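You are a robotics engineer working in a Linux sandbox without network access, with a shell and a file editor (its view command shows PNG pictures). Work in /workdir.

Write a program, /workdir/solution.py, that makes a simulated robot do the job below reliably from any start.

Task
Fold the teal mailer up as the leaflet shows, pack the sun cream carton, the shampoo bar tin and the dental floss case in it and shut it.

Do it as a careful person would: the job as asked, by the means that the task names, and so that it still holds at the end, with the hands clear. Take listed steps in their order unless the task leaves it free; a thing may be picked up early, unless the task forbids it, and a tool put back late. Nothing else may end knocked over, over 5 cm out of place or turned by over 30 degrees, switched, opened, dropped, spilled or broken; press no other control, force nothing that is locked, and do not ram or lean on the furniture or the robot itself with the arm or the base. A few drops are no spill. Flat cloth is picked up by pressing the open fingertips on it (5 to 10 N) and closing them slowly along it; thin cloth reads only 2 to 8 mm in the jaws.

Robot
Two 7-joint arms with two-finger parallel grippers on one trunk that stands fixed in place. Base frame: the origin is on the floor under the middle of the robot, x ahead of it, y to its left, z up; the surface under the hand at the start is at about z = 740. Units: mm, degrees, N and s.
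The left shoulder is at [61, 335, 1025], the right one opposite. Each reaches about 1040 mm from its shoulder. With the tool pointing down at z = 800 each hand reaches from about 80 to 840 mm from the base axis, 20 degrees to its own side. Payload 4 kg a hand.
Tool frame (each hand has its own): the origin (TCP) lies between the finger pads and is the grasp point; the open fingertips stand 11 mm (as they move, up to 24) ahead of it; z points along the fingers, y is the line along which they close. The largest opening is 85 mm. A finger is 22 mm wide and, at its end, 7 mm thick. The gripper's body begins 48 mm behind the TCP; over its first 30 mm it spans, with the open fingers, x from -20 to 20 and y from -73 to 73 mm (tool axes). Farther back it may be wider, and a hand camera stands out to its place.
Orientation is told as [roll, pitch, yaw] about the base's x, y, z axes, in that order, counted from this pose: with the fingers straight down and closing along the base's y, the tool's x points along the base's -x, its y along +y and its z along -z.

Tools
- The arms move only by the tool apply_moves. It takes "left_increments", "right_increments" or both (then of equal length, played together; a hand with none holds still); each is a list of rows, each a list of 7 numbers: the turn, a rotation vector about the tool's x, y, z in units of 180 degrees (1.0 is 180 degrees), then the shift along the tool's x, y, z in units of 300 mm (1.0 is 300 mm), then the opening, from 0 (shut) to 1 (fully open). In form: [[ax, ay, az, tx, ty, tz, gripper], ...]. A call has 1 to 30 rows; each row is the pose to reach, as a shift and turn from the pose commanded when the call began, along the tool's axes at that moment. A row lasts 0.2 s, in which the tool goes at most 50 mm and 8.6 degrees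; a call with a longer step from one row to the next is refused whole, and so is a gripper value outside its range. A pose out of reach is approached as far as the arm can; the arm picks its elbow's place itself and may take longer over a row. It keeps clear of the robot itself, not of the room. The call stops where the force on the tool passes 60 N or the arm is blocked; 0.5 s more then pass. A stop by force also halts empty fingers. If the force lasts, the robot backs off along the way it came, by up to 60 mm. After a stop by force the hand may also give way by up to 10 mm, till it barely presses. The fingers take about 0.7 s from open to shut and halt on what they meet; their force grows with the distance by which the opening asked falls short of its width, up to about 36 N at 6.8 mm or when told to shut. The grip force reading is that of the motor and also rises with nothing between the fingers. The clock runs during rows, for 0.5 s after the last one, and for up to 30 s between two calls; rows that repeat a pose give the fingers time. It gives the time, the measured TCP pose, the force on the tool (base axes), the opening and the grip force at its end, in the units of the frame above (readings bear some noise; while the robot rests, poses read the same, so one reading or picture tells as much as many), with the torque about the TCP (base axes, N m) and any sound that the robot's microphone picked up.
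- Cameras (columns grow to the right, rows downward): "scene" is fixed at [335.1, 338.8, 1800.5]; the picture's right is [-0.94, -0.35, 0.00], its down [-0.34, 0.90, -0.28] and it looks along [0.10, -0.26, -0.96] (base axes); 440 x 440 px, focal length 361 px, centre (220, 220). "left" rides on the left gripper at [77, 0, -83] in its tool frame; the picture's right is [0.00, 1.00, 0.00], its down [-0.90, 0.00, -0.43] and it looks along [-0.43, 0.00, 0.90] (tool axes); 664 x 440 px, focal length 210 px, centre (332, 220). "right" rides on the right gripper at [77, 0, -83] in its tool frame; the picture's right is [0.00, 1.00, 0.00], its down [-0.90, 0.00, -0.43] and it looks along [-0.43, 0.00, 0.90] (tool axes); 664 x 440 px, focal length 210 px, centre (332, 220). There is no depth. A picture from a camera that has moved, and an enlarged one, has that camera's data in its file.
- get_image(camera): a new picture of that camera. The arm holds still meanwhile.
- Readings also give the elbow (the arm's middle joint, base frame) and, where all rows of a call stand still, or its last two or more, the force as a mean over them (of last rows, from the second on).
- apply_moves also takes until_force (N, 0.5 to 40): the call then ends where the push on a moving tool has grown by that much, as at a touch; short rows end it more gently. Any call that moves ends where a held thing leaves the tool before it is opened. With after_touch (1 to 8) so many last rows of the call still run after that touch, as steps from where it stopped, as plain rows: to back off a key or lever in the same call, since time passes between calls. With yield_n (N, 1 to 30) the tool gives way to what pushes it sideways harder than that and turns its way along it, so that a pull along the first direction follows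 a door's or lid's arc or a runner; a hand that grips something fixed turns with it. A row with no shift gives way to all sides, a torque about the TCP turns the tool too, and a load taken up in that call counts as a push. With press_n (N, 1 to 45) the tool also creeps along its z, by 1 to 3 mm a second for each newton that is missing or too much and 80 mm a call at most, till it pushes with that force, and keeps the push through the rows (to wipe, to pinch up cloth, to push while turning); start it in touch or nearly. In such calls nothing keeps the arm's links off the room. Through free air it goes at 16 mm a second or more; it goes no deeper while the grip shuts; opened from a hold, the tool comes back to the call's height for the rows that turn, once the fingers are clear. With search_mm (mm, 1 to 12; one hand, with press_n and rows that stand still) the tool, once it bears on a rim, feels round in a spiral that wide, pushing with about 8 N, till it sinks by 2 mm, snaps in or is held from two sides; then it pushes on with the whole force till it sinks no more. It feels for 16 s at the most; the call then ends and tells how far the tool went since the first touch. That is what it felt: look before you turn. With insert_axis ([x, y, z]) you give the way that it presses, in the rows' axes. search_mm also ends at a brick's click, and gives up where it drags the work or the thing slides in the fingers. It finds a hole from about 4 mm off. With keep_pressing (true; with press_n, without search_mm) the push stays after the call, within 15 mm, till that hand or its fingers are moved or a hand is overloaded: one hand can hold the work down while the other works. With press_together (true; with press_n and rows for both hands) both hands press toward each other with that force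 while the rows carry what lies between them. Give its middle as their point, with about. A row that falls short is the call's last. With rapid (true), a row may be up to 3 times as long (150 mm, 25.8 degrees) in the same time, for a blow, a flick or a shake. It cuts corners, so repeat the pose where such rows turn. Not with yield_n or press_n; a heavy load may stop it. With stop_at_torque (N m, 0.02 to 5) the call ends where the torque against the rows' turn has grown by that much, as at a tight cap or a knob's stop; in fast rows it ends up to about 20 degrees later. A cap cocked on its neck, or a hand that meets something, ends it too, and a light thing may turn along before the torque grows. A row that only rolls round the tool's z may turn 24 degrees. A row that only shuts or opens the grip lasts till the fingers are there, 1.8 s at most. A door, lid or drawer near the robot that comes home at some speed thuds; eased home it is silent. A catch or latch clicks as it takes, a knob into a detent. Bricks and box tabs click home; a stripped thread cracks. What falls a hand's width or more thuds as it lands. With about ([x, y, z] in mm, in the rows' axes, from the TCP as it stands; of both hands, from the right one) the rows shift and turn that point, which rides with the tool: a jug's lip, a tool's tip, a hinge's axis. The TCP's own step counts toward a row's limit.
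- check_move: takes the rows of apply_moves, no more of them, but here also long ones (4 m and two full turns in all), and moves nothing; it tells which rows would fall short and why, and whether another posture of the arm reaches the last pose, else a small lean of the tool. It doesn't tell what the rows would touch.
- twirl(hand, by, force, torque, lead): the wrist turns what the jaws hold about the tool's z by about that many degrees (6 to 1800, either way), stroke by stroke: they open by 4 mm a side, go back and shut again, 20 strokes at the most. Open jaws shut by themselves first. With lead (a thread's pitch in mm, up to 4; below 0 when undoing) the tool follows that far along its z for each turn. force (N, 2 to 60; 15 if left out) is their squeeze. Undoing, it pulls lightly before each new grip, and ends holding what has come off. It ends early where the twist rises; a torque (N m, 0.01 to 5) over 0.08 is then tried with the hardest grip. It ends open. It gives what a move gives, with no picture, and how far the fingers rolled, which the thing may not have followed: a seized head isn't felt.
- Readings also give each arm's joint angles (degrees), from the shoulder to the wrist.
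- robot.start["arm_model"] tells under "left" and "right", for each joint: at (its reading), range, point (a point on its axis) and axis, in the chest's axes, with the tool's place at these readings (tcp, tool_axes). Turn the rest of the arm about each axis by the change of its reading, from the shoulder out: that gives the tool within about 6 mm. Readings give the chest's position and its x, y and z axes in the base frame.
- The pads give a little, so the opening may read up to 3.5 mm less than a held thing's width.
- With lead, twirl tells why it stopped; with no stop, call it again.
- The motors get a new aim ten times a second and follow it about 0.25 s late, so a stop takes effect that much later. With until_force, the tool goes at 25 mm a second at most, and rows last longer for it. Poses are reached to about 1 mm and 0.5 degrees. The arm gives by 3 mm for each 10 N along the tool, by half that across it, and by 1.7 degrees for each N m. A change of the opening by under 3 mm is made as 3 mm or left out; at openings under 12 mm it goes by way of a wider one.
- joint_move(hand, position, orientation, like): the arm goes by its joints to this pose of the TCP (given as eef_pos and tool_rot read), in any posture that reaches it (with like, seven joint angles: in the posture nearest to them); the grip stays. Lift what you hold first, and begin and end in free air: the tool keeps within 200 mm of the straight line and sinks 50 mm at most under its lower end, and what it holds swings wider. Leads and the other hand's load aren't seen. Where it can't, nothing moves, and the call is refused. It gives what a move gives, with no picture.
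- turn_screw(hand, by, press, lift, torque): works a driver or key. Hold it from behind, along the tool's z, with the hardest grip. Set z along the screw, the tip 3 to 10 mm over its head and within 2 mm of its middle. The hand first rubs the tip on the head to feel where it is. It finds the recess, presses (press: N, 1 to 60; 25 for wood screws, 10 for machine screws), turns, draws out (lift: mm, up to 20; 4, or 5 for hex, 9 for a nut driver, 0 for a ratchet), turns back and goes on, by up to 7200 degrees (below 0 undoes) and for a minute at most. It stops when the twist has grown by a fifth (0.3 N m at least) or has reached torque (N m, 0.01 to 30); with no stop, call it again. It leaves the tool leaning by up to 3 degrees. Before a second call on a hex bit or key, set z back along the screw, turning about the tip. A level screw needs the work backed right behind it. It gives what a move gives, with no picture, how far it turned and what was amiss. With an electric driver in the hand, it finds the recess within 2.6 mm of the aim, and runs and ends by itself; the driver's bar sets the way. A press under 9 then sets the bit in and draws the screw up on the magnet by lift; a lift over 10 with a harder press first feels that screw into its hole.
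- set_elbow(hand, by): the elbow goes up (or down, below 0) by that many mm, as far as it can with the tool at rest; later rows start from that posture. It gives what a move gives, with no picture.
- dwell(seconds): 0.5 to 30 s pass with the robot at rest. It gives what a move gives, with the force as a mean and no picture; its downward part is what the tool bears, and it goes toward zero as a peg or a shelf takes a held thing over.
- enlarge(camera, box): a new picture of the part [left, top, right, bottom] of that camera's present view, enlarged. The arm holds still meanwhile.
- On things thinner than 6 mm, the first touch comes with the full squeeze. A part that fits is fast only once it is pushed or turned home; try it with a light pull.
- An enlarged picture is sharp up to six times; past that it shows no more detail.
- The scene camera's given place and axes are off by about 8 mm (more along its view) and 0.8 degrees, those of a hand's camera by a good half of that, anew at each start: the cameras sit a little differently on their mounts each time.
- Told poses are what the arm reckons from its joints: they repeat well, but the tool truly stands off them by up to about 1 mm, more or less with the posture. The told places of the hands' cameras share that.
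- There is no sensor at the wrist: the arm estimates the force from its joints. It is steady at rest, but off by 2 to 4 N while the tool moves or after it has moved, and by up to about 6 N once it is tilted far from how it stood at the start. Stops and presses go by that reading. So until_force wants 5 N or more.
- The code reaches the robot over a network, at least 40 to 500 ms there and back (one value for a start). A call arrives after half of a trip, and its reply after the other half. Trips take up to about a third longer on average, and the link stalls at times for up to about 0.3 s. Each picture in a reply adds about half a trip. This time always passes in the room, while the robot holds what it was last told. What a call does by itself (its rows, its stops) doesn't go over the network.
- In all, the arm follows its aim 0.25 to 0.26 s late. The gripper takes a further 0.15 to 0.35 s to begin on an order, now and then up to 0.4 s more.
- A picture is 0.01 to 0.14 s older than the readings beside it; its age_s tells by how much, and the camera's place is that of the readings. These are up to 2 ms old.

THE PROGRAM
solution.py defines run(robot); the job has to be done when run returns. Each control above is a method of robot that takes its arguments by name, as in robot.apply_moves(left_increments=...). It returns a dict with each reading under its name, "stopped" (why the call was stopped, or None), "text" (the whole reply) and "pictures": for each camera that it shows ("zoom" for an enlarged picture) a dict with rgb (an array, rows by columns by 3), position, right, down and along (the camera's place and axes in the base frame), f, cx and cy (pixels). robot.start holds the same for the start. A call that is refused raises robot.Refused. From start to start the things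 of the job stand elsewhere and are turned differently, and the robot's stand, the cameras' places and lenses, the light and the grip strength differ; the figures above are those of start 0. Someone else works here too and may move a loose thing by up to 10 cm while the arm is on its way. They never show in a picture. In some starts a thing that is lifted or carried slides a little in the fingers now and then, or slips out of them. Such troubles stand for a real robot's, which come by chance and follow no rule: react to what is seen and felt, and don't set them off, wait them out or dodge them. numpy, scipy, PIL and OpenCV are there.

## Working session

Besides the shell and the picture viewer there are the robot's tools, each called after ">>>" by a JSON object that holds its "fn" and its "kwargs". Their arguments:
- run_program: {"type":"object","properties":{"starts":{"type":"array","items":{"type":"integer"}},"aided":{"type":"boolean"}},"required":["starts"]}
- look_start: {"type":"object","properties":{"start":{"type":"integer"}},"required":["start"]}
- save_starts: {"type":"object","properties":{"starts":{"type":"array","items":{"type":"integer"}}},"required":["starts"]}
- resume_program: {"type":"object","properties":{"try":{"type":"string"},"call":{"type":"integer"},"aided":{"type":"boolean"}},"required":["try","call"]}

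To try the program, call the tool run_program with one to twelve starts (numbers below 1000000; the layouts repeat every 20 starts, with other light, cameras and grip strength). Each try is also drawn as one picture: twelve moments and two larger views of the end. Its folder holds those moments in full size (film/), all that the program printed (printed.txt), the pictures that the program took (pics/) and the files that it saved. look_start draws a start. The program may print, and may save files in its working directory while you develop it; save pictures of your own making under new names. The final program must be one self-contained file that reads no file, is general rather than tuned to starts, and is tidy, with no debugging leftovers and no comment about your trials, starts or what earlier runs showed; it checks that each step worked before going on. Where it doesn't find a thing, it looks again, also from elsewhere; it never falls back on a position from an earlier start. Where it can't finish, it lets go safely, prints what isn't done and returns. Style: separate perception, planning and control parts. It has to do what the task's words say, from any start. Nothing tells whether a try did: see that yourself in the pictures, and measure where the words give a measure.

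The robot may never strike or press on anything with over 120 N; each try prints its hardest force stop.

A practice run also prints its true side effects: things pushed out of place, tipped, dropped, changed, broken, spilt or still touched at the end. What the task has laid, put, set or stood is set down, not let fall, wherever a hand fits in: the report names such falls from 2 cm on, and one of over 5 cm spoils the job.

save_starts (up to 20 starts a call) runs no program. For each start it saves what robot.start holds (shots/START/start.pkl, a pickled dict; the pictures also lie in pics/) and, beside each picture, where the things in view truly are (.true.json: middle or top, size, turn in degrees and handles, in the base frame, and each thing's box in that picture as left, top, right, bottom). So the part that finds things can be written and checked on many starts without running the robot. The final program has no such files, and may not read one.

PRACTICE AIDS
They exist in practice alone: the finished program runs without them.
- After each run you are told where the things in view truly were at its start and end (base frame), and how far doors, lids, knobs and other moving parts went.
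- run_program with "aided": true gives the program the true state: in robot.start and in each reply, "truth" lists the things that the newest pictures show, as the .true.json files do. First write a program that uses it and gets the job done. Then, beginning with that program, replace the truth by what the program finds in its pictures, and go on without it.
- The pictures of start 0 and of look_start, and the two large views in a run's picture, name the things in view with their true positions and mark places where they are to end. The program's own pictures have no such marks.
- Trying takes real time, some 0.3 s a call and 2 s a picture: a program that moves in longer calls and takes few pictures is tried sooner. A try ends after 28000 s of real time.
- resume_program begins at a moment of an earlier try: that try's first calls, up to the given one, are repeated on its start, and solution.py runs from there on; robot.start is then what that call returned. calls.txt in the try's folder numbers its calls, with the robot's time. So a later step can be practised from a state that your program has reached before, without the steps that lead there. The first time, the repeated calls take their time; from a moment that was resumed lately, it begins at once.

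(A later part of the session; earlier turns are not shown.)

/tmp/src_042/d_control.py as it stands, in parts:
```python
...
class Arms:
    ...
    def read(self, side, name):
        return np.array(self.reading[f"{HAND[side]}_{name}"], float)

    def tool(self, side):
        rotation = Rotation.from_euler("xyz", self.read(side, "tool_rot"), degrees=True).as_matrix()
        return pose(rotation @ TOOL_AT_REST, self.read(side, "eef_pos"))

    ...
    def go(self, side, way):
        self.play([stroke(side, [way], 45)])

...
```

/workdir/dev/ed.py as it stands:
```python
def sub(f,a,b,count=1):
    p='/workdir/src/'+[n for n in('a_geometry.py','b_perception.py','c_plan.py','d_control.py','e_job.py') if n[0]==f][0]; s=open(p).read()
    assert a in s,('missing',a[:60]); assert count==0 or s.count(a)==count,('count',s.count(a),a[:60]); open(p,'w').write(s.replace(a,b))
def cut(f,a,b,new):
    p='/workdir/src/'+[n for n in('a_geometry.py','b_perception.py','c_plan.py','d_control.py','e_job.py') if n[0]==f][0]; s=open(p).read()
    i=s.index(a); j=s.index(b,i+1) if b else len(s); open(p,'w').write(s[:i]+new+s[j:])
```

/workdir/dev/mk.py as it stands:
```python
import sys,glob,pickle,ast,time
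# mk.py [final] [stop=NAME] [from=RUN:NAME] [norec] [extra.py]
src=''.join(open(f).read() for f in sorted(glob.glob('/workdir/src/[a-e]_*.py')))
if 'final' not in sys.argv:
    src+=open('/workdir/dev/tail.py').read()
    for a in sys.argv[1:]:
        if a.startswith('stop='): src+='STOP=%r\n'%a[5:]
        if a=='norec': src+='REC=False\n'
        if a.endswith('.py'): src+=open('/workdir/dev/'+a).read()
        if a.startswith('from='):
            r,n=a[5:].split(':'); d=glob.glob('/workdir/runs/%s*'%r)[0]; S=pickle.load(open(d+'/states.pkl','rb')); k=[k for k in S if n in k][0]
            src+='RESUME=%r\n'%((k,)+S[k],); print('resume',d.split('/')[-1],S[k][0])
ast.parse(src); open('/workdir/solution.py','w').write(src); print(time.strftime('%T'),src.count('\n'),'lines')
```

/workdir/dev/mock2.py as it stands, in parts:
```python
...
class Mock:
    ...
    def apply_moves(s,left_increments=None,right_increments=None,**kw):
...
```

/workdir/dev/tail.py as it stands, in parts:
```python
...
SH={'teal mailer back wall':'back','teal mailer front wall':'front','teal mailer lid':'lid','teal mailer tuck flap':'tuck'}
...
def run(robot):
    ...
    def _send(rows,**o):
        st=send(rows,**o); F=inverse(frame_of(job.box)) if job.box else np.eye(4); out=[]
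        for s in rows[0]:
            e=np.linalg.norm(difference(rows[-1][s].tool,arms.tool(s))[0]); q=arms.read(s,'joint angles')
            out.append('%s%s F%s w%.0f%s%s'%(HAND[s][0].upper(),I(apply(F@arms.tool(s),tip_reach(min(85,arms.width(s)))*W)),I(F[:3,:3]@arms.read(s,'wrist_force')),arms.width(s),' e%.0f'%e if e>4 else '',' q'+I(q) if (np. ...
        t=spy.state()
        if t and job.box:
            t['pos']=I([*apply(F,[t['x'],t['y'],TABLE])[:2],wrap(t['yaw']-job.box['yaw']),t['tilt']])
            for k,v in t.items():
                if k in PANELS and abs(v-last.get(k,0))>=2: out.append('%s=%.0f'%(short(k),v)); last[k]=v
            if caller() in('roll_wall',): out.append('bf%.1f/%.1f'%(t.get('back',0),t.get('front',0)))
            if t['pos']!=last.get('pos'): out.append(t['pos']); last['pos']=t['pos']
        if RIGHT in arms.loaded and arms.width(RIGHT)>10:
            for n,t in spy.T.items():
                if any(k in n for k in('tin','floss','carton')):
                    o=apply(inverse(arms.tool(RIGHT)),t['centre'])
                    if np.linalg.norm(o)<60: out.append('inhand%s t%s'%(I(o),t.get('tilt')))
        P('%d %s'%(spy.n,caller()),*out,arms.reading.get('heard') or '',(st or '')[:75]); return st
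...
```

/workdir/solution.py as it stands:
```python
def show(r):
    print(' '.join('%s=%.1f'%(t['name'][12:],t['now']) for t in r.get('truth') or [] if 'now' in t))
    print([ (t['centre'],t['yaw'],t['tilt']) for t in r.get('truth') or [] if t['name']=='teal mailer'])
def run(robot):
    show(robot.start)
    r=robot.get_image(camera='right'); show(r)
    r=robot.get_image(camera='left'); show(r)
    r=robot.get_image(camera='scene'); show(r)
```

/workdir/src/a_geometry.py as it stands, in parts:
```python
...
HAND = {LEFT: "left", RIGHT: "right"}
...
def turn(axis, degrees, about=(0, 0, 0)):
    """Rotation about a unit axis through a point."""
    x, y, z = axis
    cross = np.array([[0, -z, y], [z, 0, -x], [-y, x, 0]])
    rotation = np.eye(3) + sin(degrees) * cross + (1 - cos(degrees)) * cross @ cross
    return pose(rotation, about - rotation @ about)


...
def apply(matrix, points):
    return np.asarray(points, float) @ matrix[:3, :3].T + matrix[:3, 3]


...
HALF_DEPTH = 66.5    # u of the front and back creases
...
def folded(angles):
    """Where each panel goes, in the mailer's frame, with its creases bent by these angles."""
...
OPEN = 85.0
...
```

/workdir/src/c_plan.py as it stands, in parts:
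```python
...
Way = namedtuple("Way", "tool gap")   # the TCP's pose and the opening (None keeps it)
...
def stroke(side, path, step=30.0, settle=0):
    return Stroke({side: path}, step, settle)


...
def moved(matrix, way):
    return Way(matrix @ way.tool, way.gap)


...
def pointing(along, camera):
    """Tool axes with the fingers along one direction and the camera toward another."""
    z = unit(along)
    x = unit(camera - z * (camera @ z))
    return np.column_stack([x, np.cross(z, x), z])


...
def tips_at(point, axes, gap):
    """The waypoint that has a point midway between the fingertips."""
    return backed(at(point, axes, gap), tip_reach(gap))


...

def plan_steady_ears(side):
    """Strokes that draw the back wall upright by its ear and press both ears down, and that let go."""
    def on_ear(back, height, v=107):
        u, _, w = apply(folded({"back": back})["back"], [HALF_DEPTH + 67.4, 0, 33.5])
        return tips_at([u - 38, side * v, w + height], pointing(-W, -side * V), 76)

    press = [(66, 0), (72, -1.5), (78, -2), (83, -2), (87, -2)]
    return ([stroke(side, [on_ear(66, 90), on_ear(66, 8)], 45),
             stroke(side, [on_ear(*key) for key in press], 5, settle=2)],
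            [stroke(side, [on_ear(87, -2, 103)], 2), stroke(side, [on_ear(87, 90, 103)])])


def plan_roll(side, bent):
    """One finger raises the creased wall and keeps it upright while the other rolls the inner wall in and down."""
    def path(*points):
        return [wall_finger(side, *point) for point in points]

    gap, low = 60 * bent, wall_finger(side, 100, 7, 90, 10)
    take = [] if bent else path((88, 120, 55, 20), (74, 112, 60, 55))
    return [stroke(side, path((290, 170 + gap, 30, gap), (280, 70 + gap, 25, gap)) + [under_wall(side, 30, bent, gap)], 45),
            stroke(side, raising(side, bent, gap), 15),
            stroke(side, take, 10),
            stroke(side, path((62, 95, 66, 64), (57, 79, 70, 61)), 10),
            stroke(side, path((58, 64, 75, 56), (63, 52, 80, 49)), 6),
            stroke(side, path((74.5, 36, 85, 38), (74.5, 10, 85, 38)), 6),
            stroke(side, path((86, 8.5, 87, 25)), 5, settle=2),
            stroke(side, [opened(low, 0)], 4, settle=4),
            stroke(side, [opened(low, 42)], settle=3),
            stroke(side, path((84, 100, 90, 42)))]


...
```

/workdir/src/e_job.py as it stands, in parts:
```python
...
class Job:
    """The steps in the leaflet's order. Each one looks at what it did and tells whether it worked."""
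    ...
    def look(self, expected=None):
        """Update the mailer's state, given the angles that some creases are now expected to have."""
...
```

View /tmp/m.png

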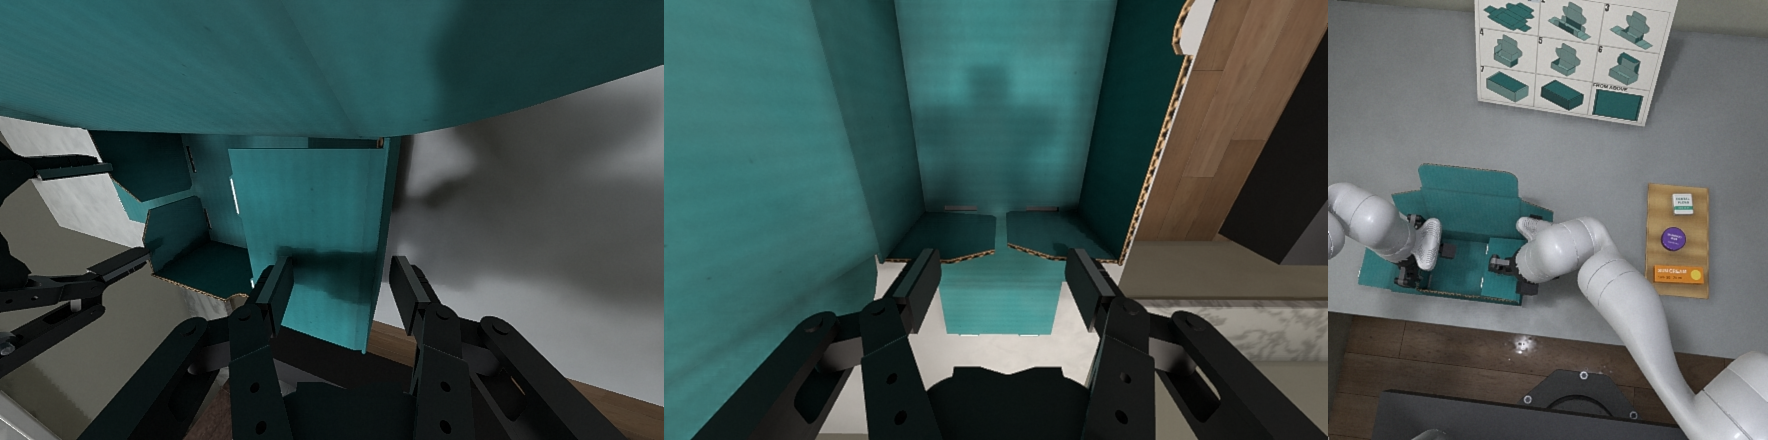

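```bash
cd /workdir/dev; cat > /tmp/e.py <<'EOF'
from ed import *
sub('c','''        return tips_at([u - 38, side * v, w + height], pointing(-W, -side * V), 76)
''','''        level = tips_at([u - 38, side * v, w + height], pointing(-W, -side * V), 76)
        return moved(turn(V, EAR_TILT, [u, 0, w + height]), level)
''')
sub('c','''def plan_steady_ears(side):''','''EAR_TILT = 1.2


def plan_steady_ears(side):''')
EOF
PYTHONPATH=. python3 /tmp/e.py; python3 mk.py "stop=crease the left" "from=047_start38:lock the right" norec
```

```text
resume 047_start38 99
09:21:59 1700 lines
```

>>> {"fn": "resume_program", "kwargs": {"try": "047_start38", "call": 99, "aided": true}}

```text
start 38: the program ran to its end; ended at 268 s after 31 calls; force stops 0; side effects: none; picture: runs/050_start38/film.png
truly, at the start (base frame, mm): teal mailer middle [443.0, 238.0, 741.0], turned -85.0 degrees; sun cream carton middle [475.0, -141.0, 756.0], turned -86.0 degrees; teal mailer inside top [447.0, 238.0, 743.0], turned -85.0 degrees; shampoo bar tin middle [555.0, -128.0, 755.0], turned -97.0 degrees; dental floss case middle [640.0, -147.0, 754.0], turned -83.0 degrees; teal mailer back wall middle [546.0, 248.0, 741.0], turned to -0.0 degrees (shut 90.0, open 0.0); toiletry board middle [560.0, -140.0, 745.0], turned -89.0 degrees; teal mailer right back ear middle [557.0, 113.0, 741.0], turned to 0.0 degrees (shut 90.0, open 0.0); teal mailer right outer wall middle [457.0, 93.0, 741.0], turned to 0.0 degrees (shut 90.0, open 0.0); teal mailer front wall middle [341.0, 228.0, 741.0], turned to 0.0 degrees (shut 90.0, open 0.0); teal mailer lid middle [646.0, 257.0, 741.0], turned to 0.0 degrees (shut 90.0, open 0.0); teal mailer left back ear middle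 [531.0, 382.0, 741.0], turned to 0.0 degrees (shut 90.0, open 0.0); teal mailer left outer wall middle [429.0, 382.0, 741.0], turned to 0.0 degrees (shut 90.0, open 0.0); teal mailer right wall top middle [461.0, 54.0, 741.0], turned to 0.0 degrees (shut 90.0, open 0.0); teal mailer right lid wing middle [659.0, 133.0, 741.0], turned to 0.0 degrees (shut 90.0, open 0.0); teal mailer right front ear middle [355.0, 94.0, 741.0], turned to -0.0 degrees (shut 90.0, open 0.0)
truly, at the end (base frame, mm): teal mailer middle [438.0, 300.0, 741.0], turned -90.0 degrees; sun cream carton middle [475.0, -141.0, 756.0], turned -86.0 degrees; teal mailer inside top [442.0, 300.0, 743.0], turned -90.0 degrees; shampoo bar tin middle [555.0, -128.0, 755.0], turned -97.0 degrees; dental floss case middle [640.0, -147.0, 754.0], turned -83.0 degrees; teal mailer right lid wing middle [531.0, 175.0, 875.0], turned to 1.0 degrees (shut 90.0, open 0.0); teal mailer left lid wing middle [531.0, 424.0, 875.0], turned to 1.0 degrees (shut 90.0, open 0.0); teal mailer right wall top middle [438.0, 195.0, 815.0], turned to 89.0 degrees (shut 90.0, open 0.0); teal mailer left inner wall middle [438.0, 524.0, 743.0], turned to 0.8 degrees (shut 90.0, open 0.0); teal mailer right outer wall middle [438.0, 191.0, 778.0], turned to 89.6 degrees (shut 90.0, open 0.0); teal mailer left wall top middle [438.0, 485.0, 742.0], turned to 0.7 degrees (shut 90.0, open 0.0); teal mailer right inner wall middle [438.0, 198.0, 779.0], turned to 90.4 degrees (shut 90.0, open 0.0); teal mailer right back ear middle [475.0, 195.0, 777.0], turned to 89.6 degrees (shut 90.0, open 0.0); teal mailer right front ear middle [400.0, 195.0, 778.0], turned to 89.6 degrees (shut 90.0, open 0.0); teal mailer left back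 ear middle [475.0, 407.0, 777.0], turned to 85.2 degrees (shut 90.0, open 0.0); teal mailer left front ear middle [400.0, 406.0, 778.0], turned to 87.5 degrees (shut 90.0, open 0.0)
truly, parts that move: teal mailer back wall turns from 90 (shut) to 0 (open) degrees: -0 at the start, -0 to 88.8 on the way, 88.6 at the end; teal mailer right back ear turns from 90 (shut) to 0 (open) degrees: 0 at the start, 0 to 90 on the way, 89.6 at the end; teal mailer right outer wall turns from 90 (shut) to 0 (open) degrees: 0 at the start, 0 to 90.3 on the way, 89.6 at the end; teal mailer front wall turns from 90 (shut) to 0 (open) degrees: 0 at the start, 0 to 90.1 on the way, 87.8 at the end; teal mailer lid turns from 90 (shut) to 0 (open) degrees: 0 at the start, -21.2 to 0 on the way, -21.2 at the end; teal mailer left back ear turns from 90 (shut) to 0 (open) degrees: 0 at the start, 0 to 91.9 on the way, 85.2 at the end; teal mailer left outer wall turns from 90 (shut) to 0 (open) degrees: 0 at the start, 0 to 0.6 on the way, 0 at the end; teal mailer right wall top turns from 90 (shut) to 0 (open) degrees: 0 at the start, 0 to 98.5 on the way, 89 at the end
```

```bash
cd /workdir/dev; W=200 ./lg 050 "roll_wall|lock_wall|!!|LOOK"; sed -i 's/^EAR_TILT = 1.2/EAR_TILT = 5.0/' ../src/c_plan.py;  python3 mk.py "stop=crease the left" "from=047_start38:lock the right" norec
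```

```text
## 050_start38
104 LOOK fit_ 2: s0.95 err[0.1 0.4 0.2] 0.1s
107 roll_wall L[26 107 85] F[0 1 2] w77 bf65.5/89.9  
108 roll_wall L[0 107 72] F[-1 0 3] w78 B=87 bf87.1/90.1  
111 roll_wall R[-9 -218 57] F[2 -1 2] w0 bf88.5/86.7  
112 roll_wall R[-9 -114 123] F[1 0 2] w0 rFE=89 rI=3 rBE=89 rO=86 rW=4 bf88.5/86.7  
113 roll_wall R[-9 -98 97] F[0 -3 2] w55 lFE=90 lBE=92 rI=13 rO=90 rW=30 bf88.5/86.7 [0 5 0 0]  
114 roll_wall R[-9 -86 69] F[0 -1 3] w61 rW=76 bf88.5/86.7  
115 roll_wall R[-9 -87 49] F[1 0 5] w50 rI=23 rW=98 bf88.5/86.6  
116 roll_wall R[-10 -94 7] F[0 2 2] w38 rI=63 bf88.5/86.6 [0 4 0 0]  
117 roll_wall R[-9 -99 8] F[-1 0 3] w26 lFE=85 lBE=83 rI=77 rW=89 bf88.5/86.5 [0 -2 0 0]  
118 roll_wall R[-9 -107 8] F[0 0 4] w9 lBE=80 rI=109 rW=71 bf88.5/86.5 [0 -1 0 0]  
119 roll_wall R[-8 -106 11] F[-1 0 0] w42 rI=101 rW=78 bf88.5/86.5  
120 roll_wall R[-9 -106 100] F[1 0 0] w42 bf88.5/86.5  
121 roll_wall L[0 104 71] F[-1 2 5] w76 lFE=89 lBE=85 bf88.5/86.5  
122 roll_wall L[-1 103 161] F[-1 0 -1] w75 F=84 bf88.5/84.5  
123 roll_wall L[1 241 234] F[1 4 0] w85 bf88.8/84.5  
124 lock_wall R[-9 -104 99] F[-1 0 0] w0  
125 lock_wall R[-9 -104 80] F[1 -1 0] w0  
126 lock_wall R[-9 -103 76] F[0 1 2] w0 e18 F=88 rI=90 rW=89 click, click stopped in row 18 (right hand): the force on the tool changed by as much as
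127 lock_wall R[-8 -105 120] F[0 0 0] w0  
130 LOOK fit_ 2: s0.91 err[-0.5 -0.1 0.4] B=89/89 rO=88/90 rW=91/89 rI=90/90 0.3s
resume 047_start38 99
09:23:06 1700 lines
```

>>> {"fn": "resume_program", "kwargs": {"try": "047_start38", "call": 99, "aided": true}}

```text
start 38: the program ran to its end; ended at 503 s after 146 calls; force stops 0; side effects: none; picture: runs/051_start38/film.png
truly, at the start (base frame, mm): teal mailer middle [443.0, 238.0, 741.0], turned -85.0 degrees; sun cream carton middle [475.0, -141.0, 756.0], turned -86.0 degrees; teal mailer inside top [447.0, 238.0, 743.0], turned -85.0 degrees; shampoo bar tin middle [555.0, -128.0, 755.0], turned -97.0 degrees; dental floss case middle [640.0, -147.0, 754.0], turned -83.0 degrees; teal mailer back wall middle [546.0, 248.0, 741.0], turned to -0.0 degrees (shut 90.0, open 0.0); toiletry board middle [560.0, -140.0, 745.0], turned -89.0 degrees; teal mailer right back ear middle [557.0, 113.0, 741.0], turned to 0.0 degrees (shut 90.0, open 0.0); teal mailer right outer wall middle [457.0, 93.0, 741.0], turned to 0.0 degrees (shut 90.0, open 0.0); teal mailer front wall middle [341.0, 228.0, 741.0], turned to 0.0 degrees (shut 90.0, open 0.0); teal mailer lid middle [646.0, 257.0, 741.0], turned to 0.0 degrees (shut 90.0, open 0.0); teal mailer left back ear middle [531.0, 382.0, 741.0], turned to 0.0 degrees (shut 90.0, open 0.0); teal mailer left outer wall middle [429.0, 382.0, 741.0], turned to 0.0 degrees (shut 90.0, open 0.0); teal mailer right wall top middle [461.0, 54.0, 741.0], turned to 0.0 degrees (shut 90.0, open 0.0); teal mailer right lid wing middle [659.0, 133.0, 741.0], turned to 0.0 degrees (shut 90.0, open 0.0); teal mailer right front ear middle [355.0,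 94.0, 741.0], turned to -0.0 degrees (shut 90.0, open 0.0)
truly, at the end (base frame, mm): teal mailer middle [443.0, 303.0, 741.0], turned -89.0 degrees; sun cream carton middle [475.0, -141.0, 756.0], turned -86.0 degrees; teal mailer inside top [447.0, 303.0, 743.0], turned -89.0 degrees; shampoo bar tin middle [555.0, -128.0, 755.0], turned -97.0 degrees; dental floss case middle [640.0, -147.0, 754.0], turned -83.0 degrees; teal mailer left lid wing middle [547.0, 430.0, 872.0], turned to 0.8 degrees (shut 90.0, open 0.0); teal mailer right lid wing middle [553.0, 181.0, 871.0], turned to -1.1 degrees (shut 90.0, open 0.0); teal mailer right wall top middle [446.0, 198.0, 816.0], turned to 69.5 degrees (shut 90.0, open 0.0); teal mailer left inner wall middle [438.0, 527.0, 742.0], turned to 0.7 degrees (shut 90.0, open 0.0); teal mailer right outer wall middle [446.0, 195.0, 778.0], turned to 89.9 degrees (shut 90.0, open 0.0); teal mailer left wall top middle [439.0, 488.0, 742.0], turned to 0.6 degrees (shut 90.0, open 0.0); teal mailer left back ear middle [481.0, 411.0, 780.0], turned to 85.2 degrees (shut 90.0, open 0.0); teal mailer left front ear middle [400.0, 409.0, 780.0], turned to 86.5 degrees (shut 90.0, open 0.0); teal mailer right inner wall middle [446.0, 202.0, 781.0], turned to 109.1 degrees (shut 90.0, open 0.0); teal mailer right front ear middle [405.0, 197.0, 780.0], turned to 89.6 degrees (shut 90.0, open 0.0); teal mailer right back ear middle [486.0, 199.0, 780.0], turned to 89.6 degrees (shut 90.0, open 0.0)
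truly, parts that move: teal mailer back wall turns from 90 (shut) to 0 (open) degrees: -0 at the start, -0 to 91 on the way, 83.5 at the end; teal mailer right back ear turns from 90 (shut) to 0 (open) degrees: 0 at the start, 0 to 102 on the way, 89.6 at the end; teal mailer right outer wall turns from 90 (shut) to 0 (open) degrees: 0 at the start, 0 to 90.3 on the way, 89.9 at the end; teal mailer front wall turns from 90 (shut) to 0 (open) degrees: 0 at the start, 0 to 90.3 on the way, 83.5 at the end; teal mailer lid turns from 90 (shut) to 0 (open) degrees: 0 at the start, -22.5 to 0 on the way, -22.4 at the end; teal mailer left back ear turns from 90 (shut) to 0 (open) degrees: 0 at the start, 0 to 101.7 on the way, 85.2 at the end; teal mailer left outer wall turns from 90 (shut) to 0 (open) degrees: 0 at the start, 0 to 1.3 on the way, 0 at the end; teal mailer right wall top turns from 90 (shut) to 0 (open) degrees: 0 at the start, 0 to 90.3 on the way, 69.5 at the end
Could not lock the right wall: it does not look right
Could not lock the right wall: it does not look right
Could not lock the right wall: it does not look right
```

```bash
cd /workdir/dev; W=200 ./lg 051 "roll_wall|lock_wall|!!|LOOK" | head -40
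```

```text
## 051_start38
104 LOOK fit_ 2: s0.94 err[0.0 0.5 0.2] 0.2s
107 roll_wall L[26 106 88] F[-1 1 0] w77 bf65.3/89.7  
108 roll_wall L[1 106 74] F[-1 0 4] w78 B=88 bf88.3/89.8  
111 roll_wall R[-9 -219 58] F[2 0 1] w0 bf88.5/83.1  
112 roll_wall R[-8 -115 123] F[1 -1 0] w0 lBE=87 rFE=89 rI=3 rBE=89 rO=86 rW=4 bf88.5/83.1 [-1 0 -1 0]  
113 roll_wall R[-9 -99 97] F[0 -2 3] w55 lBE=101 rI=14 rO=90 rW=24 bf88.5/83.1 [0 11 -1 0]  
114 roll_wall R[-8 -86 69] F[1 -1 4] w62 rI=18 rW=68 bf88.5/83.1  
115 roll_wall R[-8 -87 48] F[-1 0 4] w50 rI=48 rW=81 bf88.5/83.1  
116 roll_wall R[-9 -94 8] F[1 3 4] w39 lBE=99 rI=75 rW=90 bf88.5/84.6 [0 9 -1 0]  
117 roll_wall R[-10 -99 7] F[2 4 3] w27 lBE=84 rI=77 bf88.5/84.6 [-1 -2 0 0]  
118 roll_wall R[-9 -107 7] F[-1 1 6] w9 lBE=80 rI=110 rW=70 bf88.5/84.2 [0 -2 0 0]  
119 roll_wall R[-9 -106 11] F[0 1 -1] w42 bf88.5/84.1  
120 roll_wall R[-9 -106 99] F[1 -1 0] w42 bf88.5/84.1  
121 roll_wall L[0 103 73] F[-1 2 4] w78 lBE=85 bf88.5/84.1  
122 roll_wall L[0 103 165] F[-1 2 0] w77 bf88.5/84.1  
123 roll_wall L[1 242 232] F[0 4 -1] w84 bf90.0/84.1  
124 lock_wall R[-8 -105 99] F[-1 0 0] w0  
125 lock_wall R[-9 -104 79] F[0 0 1] w0  
126 lock_wall R[-8 -104 78] F[0 -1 4] w0 e20 B=83 rI=64 rW=62  stopped in row 17 (right hand): the force on the tool changed by as much as
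127 lock_wall R[-8 -105 120] F[-1 -1 -1] w0 B=73 rFE=87 rI=62 rBE=86 rO=51 rW=48 [0 -1 0 0]  
128 lock_wall R[-39 -105 99] F[0 0 1] w0  
129 lock_wall R[-39 -103 83] F[-2 -1 8] w0 rBE=90  
130 lock_wall R[-38 -95 82] F[0 0 3] w0 e25 rBE=102 rO=58  stopped in row 20 (right hand): the force on the tool changed by as much as
131 lock_wall R[-38 -104 121] F[1 0 0] w0 rBE=86 rO=51  
132 lock_wall R[30 -104 99] F[-1 0 0] w0  
133 lock_wall R[31 -103 83] F[1 0 6] w0 rI=64  
134 lock_wall R[31 -97 82] F[0 -1 3] w0 e25 rBE=98 rO=57  stopped in row 19 (right hand): the force on the tool changed by as much as
135 lock_wall R[31 -104 120] F[1 2 0] w0 rBE=86 rO=51  
138 LOOK fit_ 2: s0.92 err[-0.4 -0.8 0.1] B=72/73 rO=53/51 rW=65/47 rI=72/64 0.3s
!! Could not lock the right wall: it does not look right
140 LOOK fit_ 2: s0.92 err[-0.3 -0.9 0.1] rBE=94/86 rO=53/51 rW=58/47 rI=71/64 0.3s
143 roll_wall L[26 107 88] F[-1 0 2] w76 bf71.3/89.5 [-1 0 0 0]  
144 roll_wall L[0 107 73] F[-2 0 4] w76 bf71.3/89.7 [-2 0 0 0]  
147 roll_wall R[-8 -148 52] F[2 -1 2] w59 bf90.3/83.1  
148 roll_wall R[-9 -91 79] F[1 -1 0] w59 lBE=89 rBE=89 rO=83 bf90.3/83.1 [-2 1 0 1]  
149 roll_wall R[-9 -85 69] F[1 -2 1] w60 bf90.3/83.1 [-2 4 -1 0]  
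150 roll_wall R[-9 -86 49] F[-1 0 1] w49 rI=72 rW=53 bf90.3/82.9  
151 roll_wall R[-9 -91 9] F[1 0 3] w38 rFE=89 rI=90 rO=89 rW=69 bf90.3/83.5  
152 roll_wall R[-8 -97 8] F[-1 1 0] w25 rI=98 rW=71 bf90.3/83.5 [0 3 0 0]  
```

```bash
cd /workdir; cat > solution.py <<'EOF'
import numpy as np
def show(r):
    d={t['name'][12:]:t['now'] for t in r.get('truth') or [] if 'now' in t}
    print(np.round(r['right_eef_pos'],1),np.round(r['right_wrist_force']),r['right_width'],r['right_finger_force'],[d.get(k) for k in('right outer wall','right wall top','right inner wall','front wall','back wall')],r.get('heard'),r.get('stopped'))
def run(robot):
    show(robot.start)
    for k in range(8):
        r=robot.apply_moves(right_increments=[[0,0,0,0,0,1/300,0],[0,0,0,0,0,2/300,0],[0,0,0,0,0,2/300,0]]); show(r)
        if r['right_wrist_force'][2]>48 or 'click' in str(r.get('heard')): break
    r=robot.apply_moves(right_increments=[[0,0,0,0,0,-2*(k+1)/300,0]]*2); show(r)
    r=robot.apply_moves(right_increments=[[0,0,0,0,0,0,.5]]*3); show(r)
    r=robot.apply_moves(right_increments=[[0,0,0,0,0,-k*30/300,.5] for k in(1,2,3)]); show(r)
EOF
```

```text
(no output)
```

>>> {"fn": "resume_program", "kwargs": {"try": "047_start38", "call": 118, "aided": true}}

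```text
start 38: the program ran to its end; ended at 263 s after 11 calls; force stops 0; side effects: post box left front ear is still touched; post box left back ear is still touched; picture: runs/052_start38/film.png
truly, at the start (base frame, mm): teal mailer middle [443.0, 238.0, 741.0], turned -85.0 degrees; sun cream carton middle [475.0, -141.0, 756.0], turned -86.0 degrees; teal mailer inside top [447.0, 238.0, 743.0], turned -85.0 degrees; shampoo bar tin middle [555.0, -128.0, 755.0], turned -97.0 degrees; dental floss case middle [640.0, -147.0, 754.0], turned -83.0 degrees; teal mailer back wall middle [546.0, 248.0, 741.0], turned to -0.0 degrees (shut 90.0, open 0.0); toiletry board middle [560.0, -140.0, 745.0], turned -89.0 degrees; teal mailer right back ear middle [557.0, 113.0, 741.0], turned to 0.0 degrees (shut 90.0, open 0.0); teal mailer right outer wall middle [457.0, 93.0, 741.0], turned to 0.0 degrees (shut 90.0, open 0.0); teal mailer front wall middle [341.0, 228.0, 741.0], turned to 0.0 degrees (shut 90.0, open 0.0); teal mailer lid middle [646.0, 257.0, 741.0], turned to 0.0 degrees (shut 90.0, open 0.0); teal mailer left back ear middle [531.0, 382.0, 741.0], turned to 0.0 degrees (shut 90.0, open 0.0); teal mailer left outer wall middle [429.0, 382.0, 741.0], turned to 0.0 degrees (shut 90.0, open 0.0); teal mailer right wall top middle [461.0, 54.0, 741.0], turned to 0.0 degrees (shut 90.0, open 0.0); teal mailer right lid wing middle [659.0, 133.0, 741.0], turned to 0.0 degrees (shut 90.0, open 0.0); teal mailer right front ear middle [355.0, 94.0, 741.0], turned to -0.0 degrees (shut 90.0, open 0.0)
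truly, at the end (base frame, mm): teal mailer middle [438.0, 301.0, 741.0], turned -90.0 degrees; sun cream carton middle [475.0, -141.0, 756.0], turned -86.0 degrees; teal mailer inside top [442.0, 301.0, 743.0], turned -90.0 degrees; shampoo bar tin middle [555.0, -128.0, 755.0], turned -97.0 degrees; dental floss case middle [640.0, -147.0, 754.0], turned -83.0 degrees; teal mailer right wall top middle [438.0, 196.0, 816.0], turned to 70.0 degrees (shut 90.0, open 0.0); teal mailer left back ear middle [475.0, 410.0, 777.0], turned to 82.2 degrees (shut 90.0, open 0.0); teal mailer left front ear middle [402.0, 408.0, 776.0], turned to 85.6 degrees (shut 90.0, open 0.0); teal mailer right inner wall middle [438.0, 199.0, 781.0], turned to 109.2 degrees (shut 90.0, open 0.0); teal mailer right outer wall middle [438.0, 192.0, 778.0], turned to 89.9 degrees (shut 90.0, open 0.0); teal mailer left outer wall middle [437.0, 446.0, 742.0], turned to 0.2 degrees (shut 90.0, open 0.0); teal mailer right back ear middle [475.0, 195.0, 777.0], turned to 89.6 degrees (shut 90.0, open 0.0); teal mailer right lid wing middle [530.0, 176.0, 876.0], turned to 1.0 degrees (shut 90.0, open 0.0); teal mailer left lid wing middle [529.0, 425.0, 876.0], turned to 1.0 degrees (shut 90.0, open 0.0); teal mailer left wall top middle [437.0, 485.0, 742.0], turned to 0.8 degrees (shut 90.0, open 0.0); teal mailer back wall middle [505.0, 301.0, 778.0], turned to 88.9 degrees (shut 90.0, open 0.0)
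truly, parts that move: teal mailer back wall turns from 90 (shut) to 0 (open) degrees: -0 at the start, -0 to 88.9 on the way, 88.9 at the end; teal mailer right back ear turns from 90 (shut) to 0 (open) degrees: 0 at the start, 0 to 89.8 on the way, 89.6 at the end; teal mailer right outer wall turns from 90 (shut) to 0 (open) degrees: 0 at the start, 0 to 90.2 on the way, 89.9 at the end; teal mailer front wall turns from 90 (shut) to 0 (open) degrees: 0 at the start, 0 to 91.2 on the way, 90.9 at the end; teal mailer lid turns from 90 (shut) to 0 (open) degrees: 0 at the start, 0 to 0 on the way, 0 at the end; teal mailer left back ear turns from 90 (shut) to 0 (open) degrees: 0 at the start, 0 to 87.2 on the way, 82.2 at the end; teal mailer left outer wall turns from 90 (shut) to 0 (open) degrees: 0 at the start, 0 to 0.5 on the way, 0.2 at the end; teal mailer right wall top turns from 90 (shut) to 0 (open) degrees: 0 at the start, 0 to 76.3 on the way, 70 at the end
[430.3 195.3 771.9] [ 0. -1.  3.] 9.2 37.9 [90.0, 69.5, 110.6, 91.0, 88.9] None None
[430.3 195.4 771.9] [-1. -3.  7.] 9.2 37.4 [90.0, 69.5, 110.5, 91.0, 88.9] None None
[430.3 195.4 771.9] [-2. -4.  8.] 9.2 37.4 [90.0, 69.6, 110.5, 91.0, 88.9] None None
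[430.3 195.4 771.9] [-3. -6. 11.] 9.2 38.1 [90.0, 69.6, 110.4, 91.0, 88.9] None None
[430.4 195.4 771.9] [-3. -6. 15.] 9.2 37.5 [90.0, 69.7, 110.4, 91.0, 88.9] None None
[430.4 195.5 771.9] [-4. -8. 17.] 9.2 37.4 [90.0, 69.7, 110.3, 91.0, 88.9] None None
[430.4 195.6 771.9] [-5. -9. 21.] 9.2 37.2 [90.0, 69.8, 110.3, 90.9, 88.9] None None
[430.5 195.6 771.8] [ -6. -10.  23.] 9.2 38.3 [90.1, 69.9, 110.2, 90.9, 88.9] None None
[430.5 195.7 771.8] [ -6. -11.  28.] 9.2 37.7 [90.1, 70.0, 110.1, 90.9, 88.9] None None
[430.6 195.7 771.8] [ 1. -0.  3.] 9.2 38.0 [90.0, 70.1, 110.0, 90.9, 88.9] None None
[430.1 195.8 770.5] [ 0. -0.  1.] 43.2 0.1 [89.9, 70.0, 109.2, 90.9, 88.9] None None
[430.2 195.2 860.8] [ 0. -0. -0.] 43.2 0.0 [89.9, 70.0, 109.2, None, 88.9] None None
```

```bash
cd /workdir; cat > solution.py <<'EOF'
import numpy as np
def show(r):
    d={t['name'][12:]:t['now'] for t in r.get('truth') or [] if 'now' in t}
    print(np.round(r['right_eef_pos'],1),np.round(r['right_wrist_force']),r['right_width'],[d.get(k) for k in('right outer wall','right wall top','right inner wall','front wall','back wall')],r.get('heard'),r.get('stopped'))
def run(robot):
    show(robot.start)
    r=robot.apply_moves(right_increments=[[0,0,0,0,0,0,.5]]*3); show(r)
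    r=robot.apply_moves(right_increments=[[0,0,0,0,0,-k*30/300,.5] for k in(1,2,3)]); show(r)
    r=robot.apply_moves(right_increments=[[0,0,0,0,0,0,0]]*3); show(r)
    r=robot.apply_moves(right_increments=[[0,0,0,0,0,15/300,0]]*2); show(r)
    for k in range(9):
        r=robot.apply_moves(right_increments=[[0,0,0,0,0,1/300,0],[0,0,0,0,0,2/300,0]]); show(r)
        if r['right_wrist_force'][2]>38 or 'click' in str(r.get('heard')): break
    r=robot.apply_moves(right_increments=[[0,0,0,0,0,-k*20/300,0] for k in(1,2,3)]); show(r)
EOF
```

```text
(no output)
```

>>> {"fn": "resume_program", "kwargs": {"try": "047_start38", "call": 118, "aided": true}}

```text
start 38: the program ran to its end; ended at 265 s after 14 calls; force stops 0; side effects: post box left front ear is still touched; post box left back ear is still touched; picture: runs/053_start38/film.png
truly, at the start (base frame, mm): teal mailer middle [443.0, 238.0, 741.0], turned -85.0 degrees; sun cream carton middle [475.0, -141.0, 756.0], turned -86.0 degrees; teal mailer inside top [447.0, 238.0, 743.0], turned -85.0 degrees; shampoo bar tin middle [555.0, -128.0, 755.0], turned -97.0 degrees; dental floss case middle [640.0, -147.0, 754.0], turned -83.0 degrees; teal mailer back wall middle [546.0, 248.0, 741.0], turned to -0.0 degrees (shut 90.0, open 0.0); toiletry board middle [560.0, -140.0, 745.0], turned -89.0 degrees; teal mailer right back ear middle [557.0, 113.0, 741.0], turned to 0.0 degrees (shut 90.0, open 0.0); teal mailer right outer wall middle [457.0, 93.0, 741.0], turned to 0.0 degrees (shut 90.0, open 0.0); teal mailer front wall middle [341.0, 228.0, 741.0], turned to 0.0 degrees (shut 90.0, open 0.0); teal mailer lid middle [646.0, 257.0, 741.0], turned to 0.0 degrees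 (shut 90.0, open 0.0); teal mailer left back ear middle [531.0, 382.0, 741.0], turned to 0.0 degrees (shut 90.0, open 0.0); teal mailer left outer wall middle [429.0, 382.0, 741.0], turned to 0.0 degrees (shut 90.0, open 0.0); teal mailer right wall top middle [461.0, 54.0, 741.0], turned to 0.0 degrees (shut 90.0, open 0.0); teal mailer right lid wing middle [659.0, 133.0, 741.0], turned to 0.0 degrees (shut 90.0, open 0.0); teal mailer right front ear middle [355.0, 94.0, 741.0], turned to -0.0 degrees (shut 90.0, open 0.0)
truly, at the end (base frame, mm): teal mailer middle [438.0, 297.0, 741.0], turned -90.0 degrees; sun cream carton middle [475.0, -141.0, 756.0], turned -86.0 degrees; teal mailer inside top [442.0, 297.0, 743.0], turned -90.0 degrees; shampoo bar tin middle [555.0, -128.0, 755.0], turned -97.0 degrees; dental floss case middle [640.0, -147.0, 754.0], turned -83.0 degrees; teal mailer left back ear middle [475.0, 408.0, 777.0], turned to 76.6 degrees (shut 90.0, open 0.0); teal mailer left front ear middle [401.0, 407.0, 776.0], turned to 80.0 degrees (shut 90.0, open 0.0); teal mailer right inner wall middle [438.0, 168.0, 820.0], turned to 59.1 degrees (shut 90.0, open 0.0); teal mailer left outer wall middle [437.0, 442.0, 742.0], turned to 0.6 degrees (shut 90.0, open 0.0); teal mailer right lid wing middle [529.0, 172.0, 876.0], turned to 1.0 degrees (shut 90.0, open 0.0); teal mailer left lid wing middle [529.0, 421.0, 876.0], turned to 1.0 degrees (shut 90.0, open 0.0); teal mailer left wall top middle [437.0, 481.0, 742.0], turned to 0.8 degrees (shut 90.0, open 0.0); teal mailer right back ear middle [475.0, 190.0, 777.0], turned to 86.1 degrees (shut 90.0, open 0.0); teal mailer right outer wall middle [438.0, 163.0, 768.0], turned to 46.4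 degrees (shut 90.0, open 0.0); teal mailer left inner wall middle [437.0, 521.0, 744.0], turned to 0.9 degrees (shut 90.0, open 0.0); teal mailer back wall middle [505.0, 297.0, 778.0], turned to 89.1 degrees (shut 90.0, open 0.0)
truly, parts that move: teal mailer back wall turns from 90 (shut) to 0 (open) degrees: -0 at the start, -0 to 89.1 on the way, 89.1 at the end; teal mailer right back ear turns from 90 (shut) to 0 (open) degrees: 0 at the start, 0 to 91.1 on the way, 86.1 at the end; teal mailer right outer wall turns from 90 (shut) to 0 (open) degrees: 0 at the start, 0 to 90.2 on the way, 46.4 at the end; teal mailer front wall turns from 90 (shut) to 0 (open) degrees: 0 at the start, 0 to 91.2 on the way, 90.9 at the end; teal mailer lid turns from 90 (shut) to 0 (open) degrees: 0 at the start, 0 to 0 on the way, 0 at the end; teal mailer left back ear turns from 90 (shut) to 0 (open) degrees: 0 at the start, 0 to 87.2 on the way, 76.6 at the end; teal mailer left outer wall turns from 90 (shut) to 0 (open) degrees: 0 at the start, 0 to 0.7 on the way, 0.6 at the end; teal mailer right wall top turns from 90 (shut) to 0 (open) degrees: 0 at the start, 0 to 76.3 on the way, 42.2 at the end
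[430.3 195.3 771.9] [ 0. -1.  3.] 9.2 [90.0, 69.5, 110.6, 91.0, 88.9] None None
[429.6 196.1 771. ] [1. 0. 1.] 43.2 [89.0, 67.6, 97.1, 91.0, 88.9] None None
[430.6 194.7 860. ] [ 0. -0.  0.] 42.8 [50.6, 42.3, 59.2, None, 89.1] None None
[430.4 195.7 860.2] [-1.  0.  1.] 0.0 [45.1, 43.6, 61.5, None, 89.1] None None
[429.7 195.9 845.8] [ 0. -0.  2.] 0.0 [45.7, 48.1, 68.7, 91.0, None] None None
[429.7 196.2 844.2] [ 0. -0.  2.] 0.0 [45.8, 48.1, 69.9, 91.0, None] None None
[429.7 196.1 841.6] [1. 0. 3.] 0.0 [45.8, 48.8, 71.3, 91.0, None] None None
[429.8 196.2 841.3] [ 0. -0.  5.] 0.0 [45.8, 48.9, 71.1, 91.0, None] None None
[429.8 196.2 841. ] [-1. -1.  8.] 0.0 [45.9, 48.9, 71.2, 91.0, None] None None
[429.8 196.4 840.9] [-1. -1. 10.] 0.0 [46.0, 48.9, 71.2, 91.0, None] None None
[429.8 196.5 840.7] [-2. -2. 12.] 0.0 [46.1, 48.9, 71.2, 91.0, None] None None
[429.8 196.6 840.6] [-2. -2. 15.] 0.0 [46.1, 48.9, 71.2, 90.9, None] None None
[429.8 196.7 840.5] [-2. -3. 18.] 0.0 [46.2, 48.9, 71.2, 90.9, None] None None
[429.9 196.7 840.4] [-3. -4. 20.] 0.0 [46.4, 48.5, 71.5, 90.9, None] None None
[430.4 195.9 887.5] [ 0.  0. -0.] 0.0 [46.4, 42.2, 59.1, None, None] None None
```

```bash
cd /workdir/dev; cat > /tmp/e.py <<'EOF'
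from ed import *
cut('c','EAR_TILT = 5.0','def plan_roll(','''def plan_steady_walls(side):
    """Strokes that keep the front and back walls upright, and that let go.

    One finger draws the back wall up by the corner of its ear; the other then comes down on the front wall's top.
    """
    def on_ear(back, height, lean, v=105):
        u, _, w = apply(folded({"back": back})["back"], [HALF_DEPTH + 67, 0, 41.5]) + height * W
        level = tips_at([u - 48, side * v, w], pointing(-W, -side * V), OPEN)
        return moved(turn(V, lean, [u, 0, w]), level)

    press = [(66, 0, 4), (72, -1.5, 4), (78, -1.5, 4.5), (83, -1.5, 5), (88, -1, 5), (88, -1, 2.6), (88, -3.5, 2.6)]
    return ([stroke(side, [on_ear(66, 90, 4), on_ear(66, 8, 4)], 45),
             stroke(side, [on_ear(*key) for key in press], 5, settle=2)],
            [stroke(side, [on_ear(88, -2, 2.6, 102)], 2), stroke(side, [on_ear(88, 90, 2.6, 102)])])


''')
sub('e','plan_steady_ears','plan_steady_walls')
EOF
PYTHONPATH=. python3 /tmp/e.py
python3 - <<'EOF'
s=open('tail.py').read()
s=s.replace("""out.append('bf%.1f/%.1f'%(t.get('back',0),t.get('front',0)))""","""out.append('bf'+'/'.join('%.1f'%t.get(k,0) if any(SH.get(x['name'])==k for x in arms.reading.get('truth') or []) else '?' for k in('back','front')))""")
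open('tail.py','w').write(s)
EOF
python3 mk.py "stop=crease the left" "from=047_start38:lock the right" norec
```

```text
resume 047_start38 99
09:34:55 1700 lines
```

>>> {"fn": "resume_program", "kwargs": {"try": "047_start38", "call": 99, "aided": true}}

```text
start 38: the program ran to its end; ended at 270 s after 31 calls; force stops 0; side effects: none; picture: runs/054_start38/film.png
truly, at the start (base frame, mm): teal mailer middle [443.0, 238.0, 741.0], turned -85.0 degrees; sun cream carton middle [475.0, -141.0, 756.0], turned -86.0 degrees; teal mailer inside top [447.0, 238.0, 743.0], turned -85.0 degrees; shampoo bar tin middle [555.0, -128.0, 755.0], turned -97.0 degrees; dental floss case middle [640.0, -147.0, 754.0], turned -83.0 degrees; teal mailer back wall middle [546.0, 248.0, 741.0], turned to -0.0 degrees (shut 90.0, open 0.0); toiletry board middle [560.0, -140.0, 745.0], turned -89.0 degrees; teal mailer right back ear middle [557.0, 113.0, 741.0], turned to 0.0 degrees (shut 90.0, open 0.0); teal mailer right outer wall middle [457.0, 93.0, 741.0], turned to 0.0 degrees (shut 90.0, open 0.0); teal mailer front wall middle [341.0, 228.0, 741.0], turned to 0.0 degrees (shut 90.0, open 0.0); teal mailer lid middle [646.0, 257.0, 741.0], turned to 0.0 degrees (shut 90.0, open 0.0); teal mailer left back ear middle [531.0, 382.0, 741.0], turned to 0.0 degrees (shut 90.0, open 0.0); teal mailer left outer wall middle [429.0, 382.0, 741.0], turned to 0.0 degrees (shut 90.0, open 0.0); teal mailer right wall top middle [461.0, 54.0, 741.0], turned to 0.0 degrees (shut 90.0, open 0.0); teal mailer right lid wing middle [659.0, 133.0, 741.0], turned to 0.0 degrees (shut 90.0, open 0.0); teal mailer right front ear middle [355.0, 94.0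, 741.0], turned to -0.0 degrees (shut 90.0, open 0.0)
truly, at the end (base frame, mm): teal mailer middle [439.0, 300.0, 741.0], turned -90.0 degrees; sun cream carton middle [475.0, -141.0, 756.0], turned -86.0 degrees; teal mailer inside top [443.0, 300.0, 743.0], turned -90.0 degrees; shampoo bar tin middle [555.0, -128.0, 755.0], turned -97.0 degrees; dental floss case middle [640.0, -147.0, 754.0], turned -83.0 degrees; teal mailer right lid wing middle [534.0, 176.0, 875.0], turned to 1.0 degrees (shut 90.0, open 0.0); teal mailer left lid wing middle [534.0, 425.0, 875.0], turned to 1.0 degrees (shut 90.0, open 0.0); teal mailer right wall top middle [439.0, 195.0, 815.0], turned to 89.0 degrees (shut 90.0, open 0.0); teal mailer left inner wall middle [438.0, 524.0, 743.0], turned to 0.9 degrees (shut 90.0, open 0.0); teal mailer right outer wall middle [439.0, 191.0, 778.0], turned to 89.6 degrees (shut 90.0, open 0.0); teal mailer left wall top middle [439.0, 485.0, 742.0], turned to 0.8 degrees (shut 90.0, open 0.0); teal mailer right inner wall middle [439.0, 199.0, 779.0], turned to 90.4 degrees (shut 90.0, open 0.0); teal mailer right front ear middle [401.0, 195.0, 778.0], turned to 89.6 degrees (shut 90.0, open 0.0); teal mailer right back ear middle [477.0, 195.0, 778.0], turned to 89.6 degrees (shut 90.0, open 0.0); teal mailer left back ear middle [477.0, 409.0, 778.0], turned to 82.9 degrees (shut 90.0, open 0.0); teal mailer left front ear middle [401.0, 406.0, 778.0], turned to 87.0 degrees (shut 90.0, open 0.0)
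truly, parts that move: teal mailer back wall turns from 90 (shut) to 0 (open) degrees: -0 at the start, -0 to 87.5 on the way, 87.5 at the end; teal mailer right back ear turns from 90 (shut) to 0 (open) degrees: 0 at the start, 0 to 90 on the way, 89.6 at the end; teal mailer right outer wall turns from 90 (shut) to 0 (open) degrees: 0 at the start, 0 to 90.3 on the way, 89.6 at the end; teal mailer front wall turns from 90 (shut) to 0 (open) degrees: 0 at the start, 0 to 90.4 on the way, 87.8 at the end; teal mailer lid turns from 90 (shut) to 0 (open) degrees: 0 at the start, -20.9 to 0 on the way, -20.9 at the end; teal mailer left back ear turns from 90 (shut) to 0 (open) degrees: 0 at the start, 0 to 84.7 on the way, 82.9 at the end; teal mailer left outer wall turns from 90 (shut) to 0 (open) degrees: 0 at the start, 0 to 0.6 on the way, 0.2 at the end; teal mailer right wall top turns from 90 (shut) to 0 (open) degrees: 0 at the start, 0 to 98.3 on the way, 89 at the end
```

```bash
cd /workdir/dev; W=200 ./lg 054 "roll_wall|lock_wall|!!|LOOK" | head -30
```

```text
## 054_start38
104 LOOK fit_ 2: s0.95 err[0.1 0.4 0.2] 0.2s
107 roll_wall L[8 105 90] F[0 0 0] w85 bf65.3/90.0  
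108 roll_wall L[-20 105 72] F[-2 0 7] w86 bf?/90.4  
111 roll_wall R[-10 -219 57] F[2 -1 1] w0 bf?/90.2  
112 roll_wall R[-9 -115 123] F[1 0 2] w0 rFE=89 rI=4 rBE=89 rO=87 rW=4 bf?/90.0  
113 roll_wall R[-9 -98 97] F[1 -2 4] w55 rI=13 rO=90 rW=34 bf?/90.0  
114 roll_wall R[-10 -86 68] F[-1 -1 4] w62 rW=76 bf?/89.8  
115 roll_wall R[-9 -87 48] F[1 0 4] w49 rI=21 rW=98 bf86.6/89.7  
116 roll_wall R[-10 -93 7] F[0 2 3] w38 rI=60 bf86.6/89.7  
117 roll_wall R[-10 -98 8] F[-1 1 3] w26 rI=78 rW=88 bf86.5/89.5 [0 -1 0 0]  
118 roll_wall R[-10 -106 6] F[1 -1 0] w9 rI=110 rW=70 bf?/89.0 [1 0 0 0]  
119 roll_wall R[-9 -105 8] F[1 -1 0] w42 lBE=83 rI=101 rW=78 bf?/88.9  
120 roll_wall R[-9 -106 99] F[-1 0 -1] w42 bf?/88.9  
121 roll_wall L[-20 103 72] F[-1 2 6] w85 bf?/88.9 [1 -1 0 0]  
122 roll_wall L[-20 102 163] F[-1 1 0] w85 bf?/88.8  
123 roll_wall L[1 242 234] F[1 3 0] w85 B=84 bf83.9/88.8  
124 lock_wall R[-9 -104 99] F[0 -1 0] w0  
125 lock_wall R[-9 -104 79] F[0 0 0] w0  
126 lock_wall R[-9 -104 76] F[-1 0 4] w0 e18 F=88 B=88 rI=90 rW=89 click, click stopped in row 18 (right hand): the force on the tool changed by as much as
127 lock_wall R[-8 -104 121] F[0 1 -1] w0  
130 LOOK fit_ 2: s0.92 err[-1.1 0.0 0.4] B=88/88 rO=89/90 rW=91/89 rI=90/90 0.3s
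```

```bash
cd /workdir/dev; cat > /tmp/e.py <<'EOF'
from ed import *
sub('c','''(88, -1, 5), (88, -1, 2.6), (88, -3.5, 2.6)]''','''(88, -1, 5), (88, -2, 1.8), (89, -4, 1.8)]''')
sub('c','''[stroke(side, [on_ear(88, -2, 2.6, 102)], 2), stroke(side, [on_ear(88, 90, 2.6, 102)])])''','''[stroke(side, [on_ear(89, -2, 1.8, 102)], 2), stroke(side, [on_ear(89, 90, 1.8, 102)])])''')
EOF
PYTHONPATH=. python3 /tmp/e.py
cat > inj3.py <<'EOF'
_att0=Job.attempt
def _att1(self,name,step,creases):
    if name.startswith('lock the right') and not hasattr(self,'_done'):
        self._done=1; self.holder=None; self.arms.loaded.clear()
        for s in HAND: self.arms.aim[s]=Way(self.arms.tool(s),85.0)
        self.box.update({'right outer wall':51,'right wall top':45,'right inner wall':60,'back':73}); self.look({k:self.box[k] for k in creases})
    return _att0(self,name,step,creases)
Job.attempt=_att1
EOF
python3 mk.py "stop=crease the left" "from=047_start38:lock the right" norec inj3.py
```

```text
resume 047_start38 99
09:36:30 1708 lines
```

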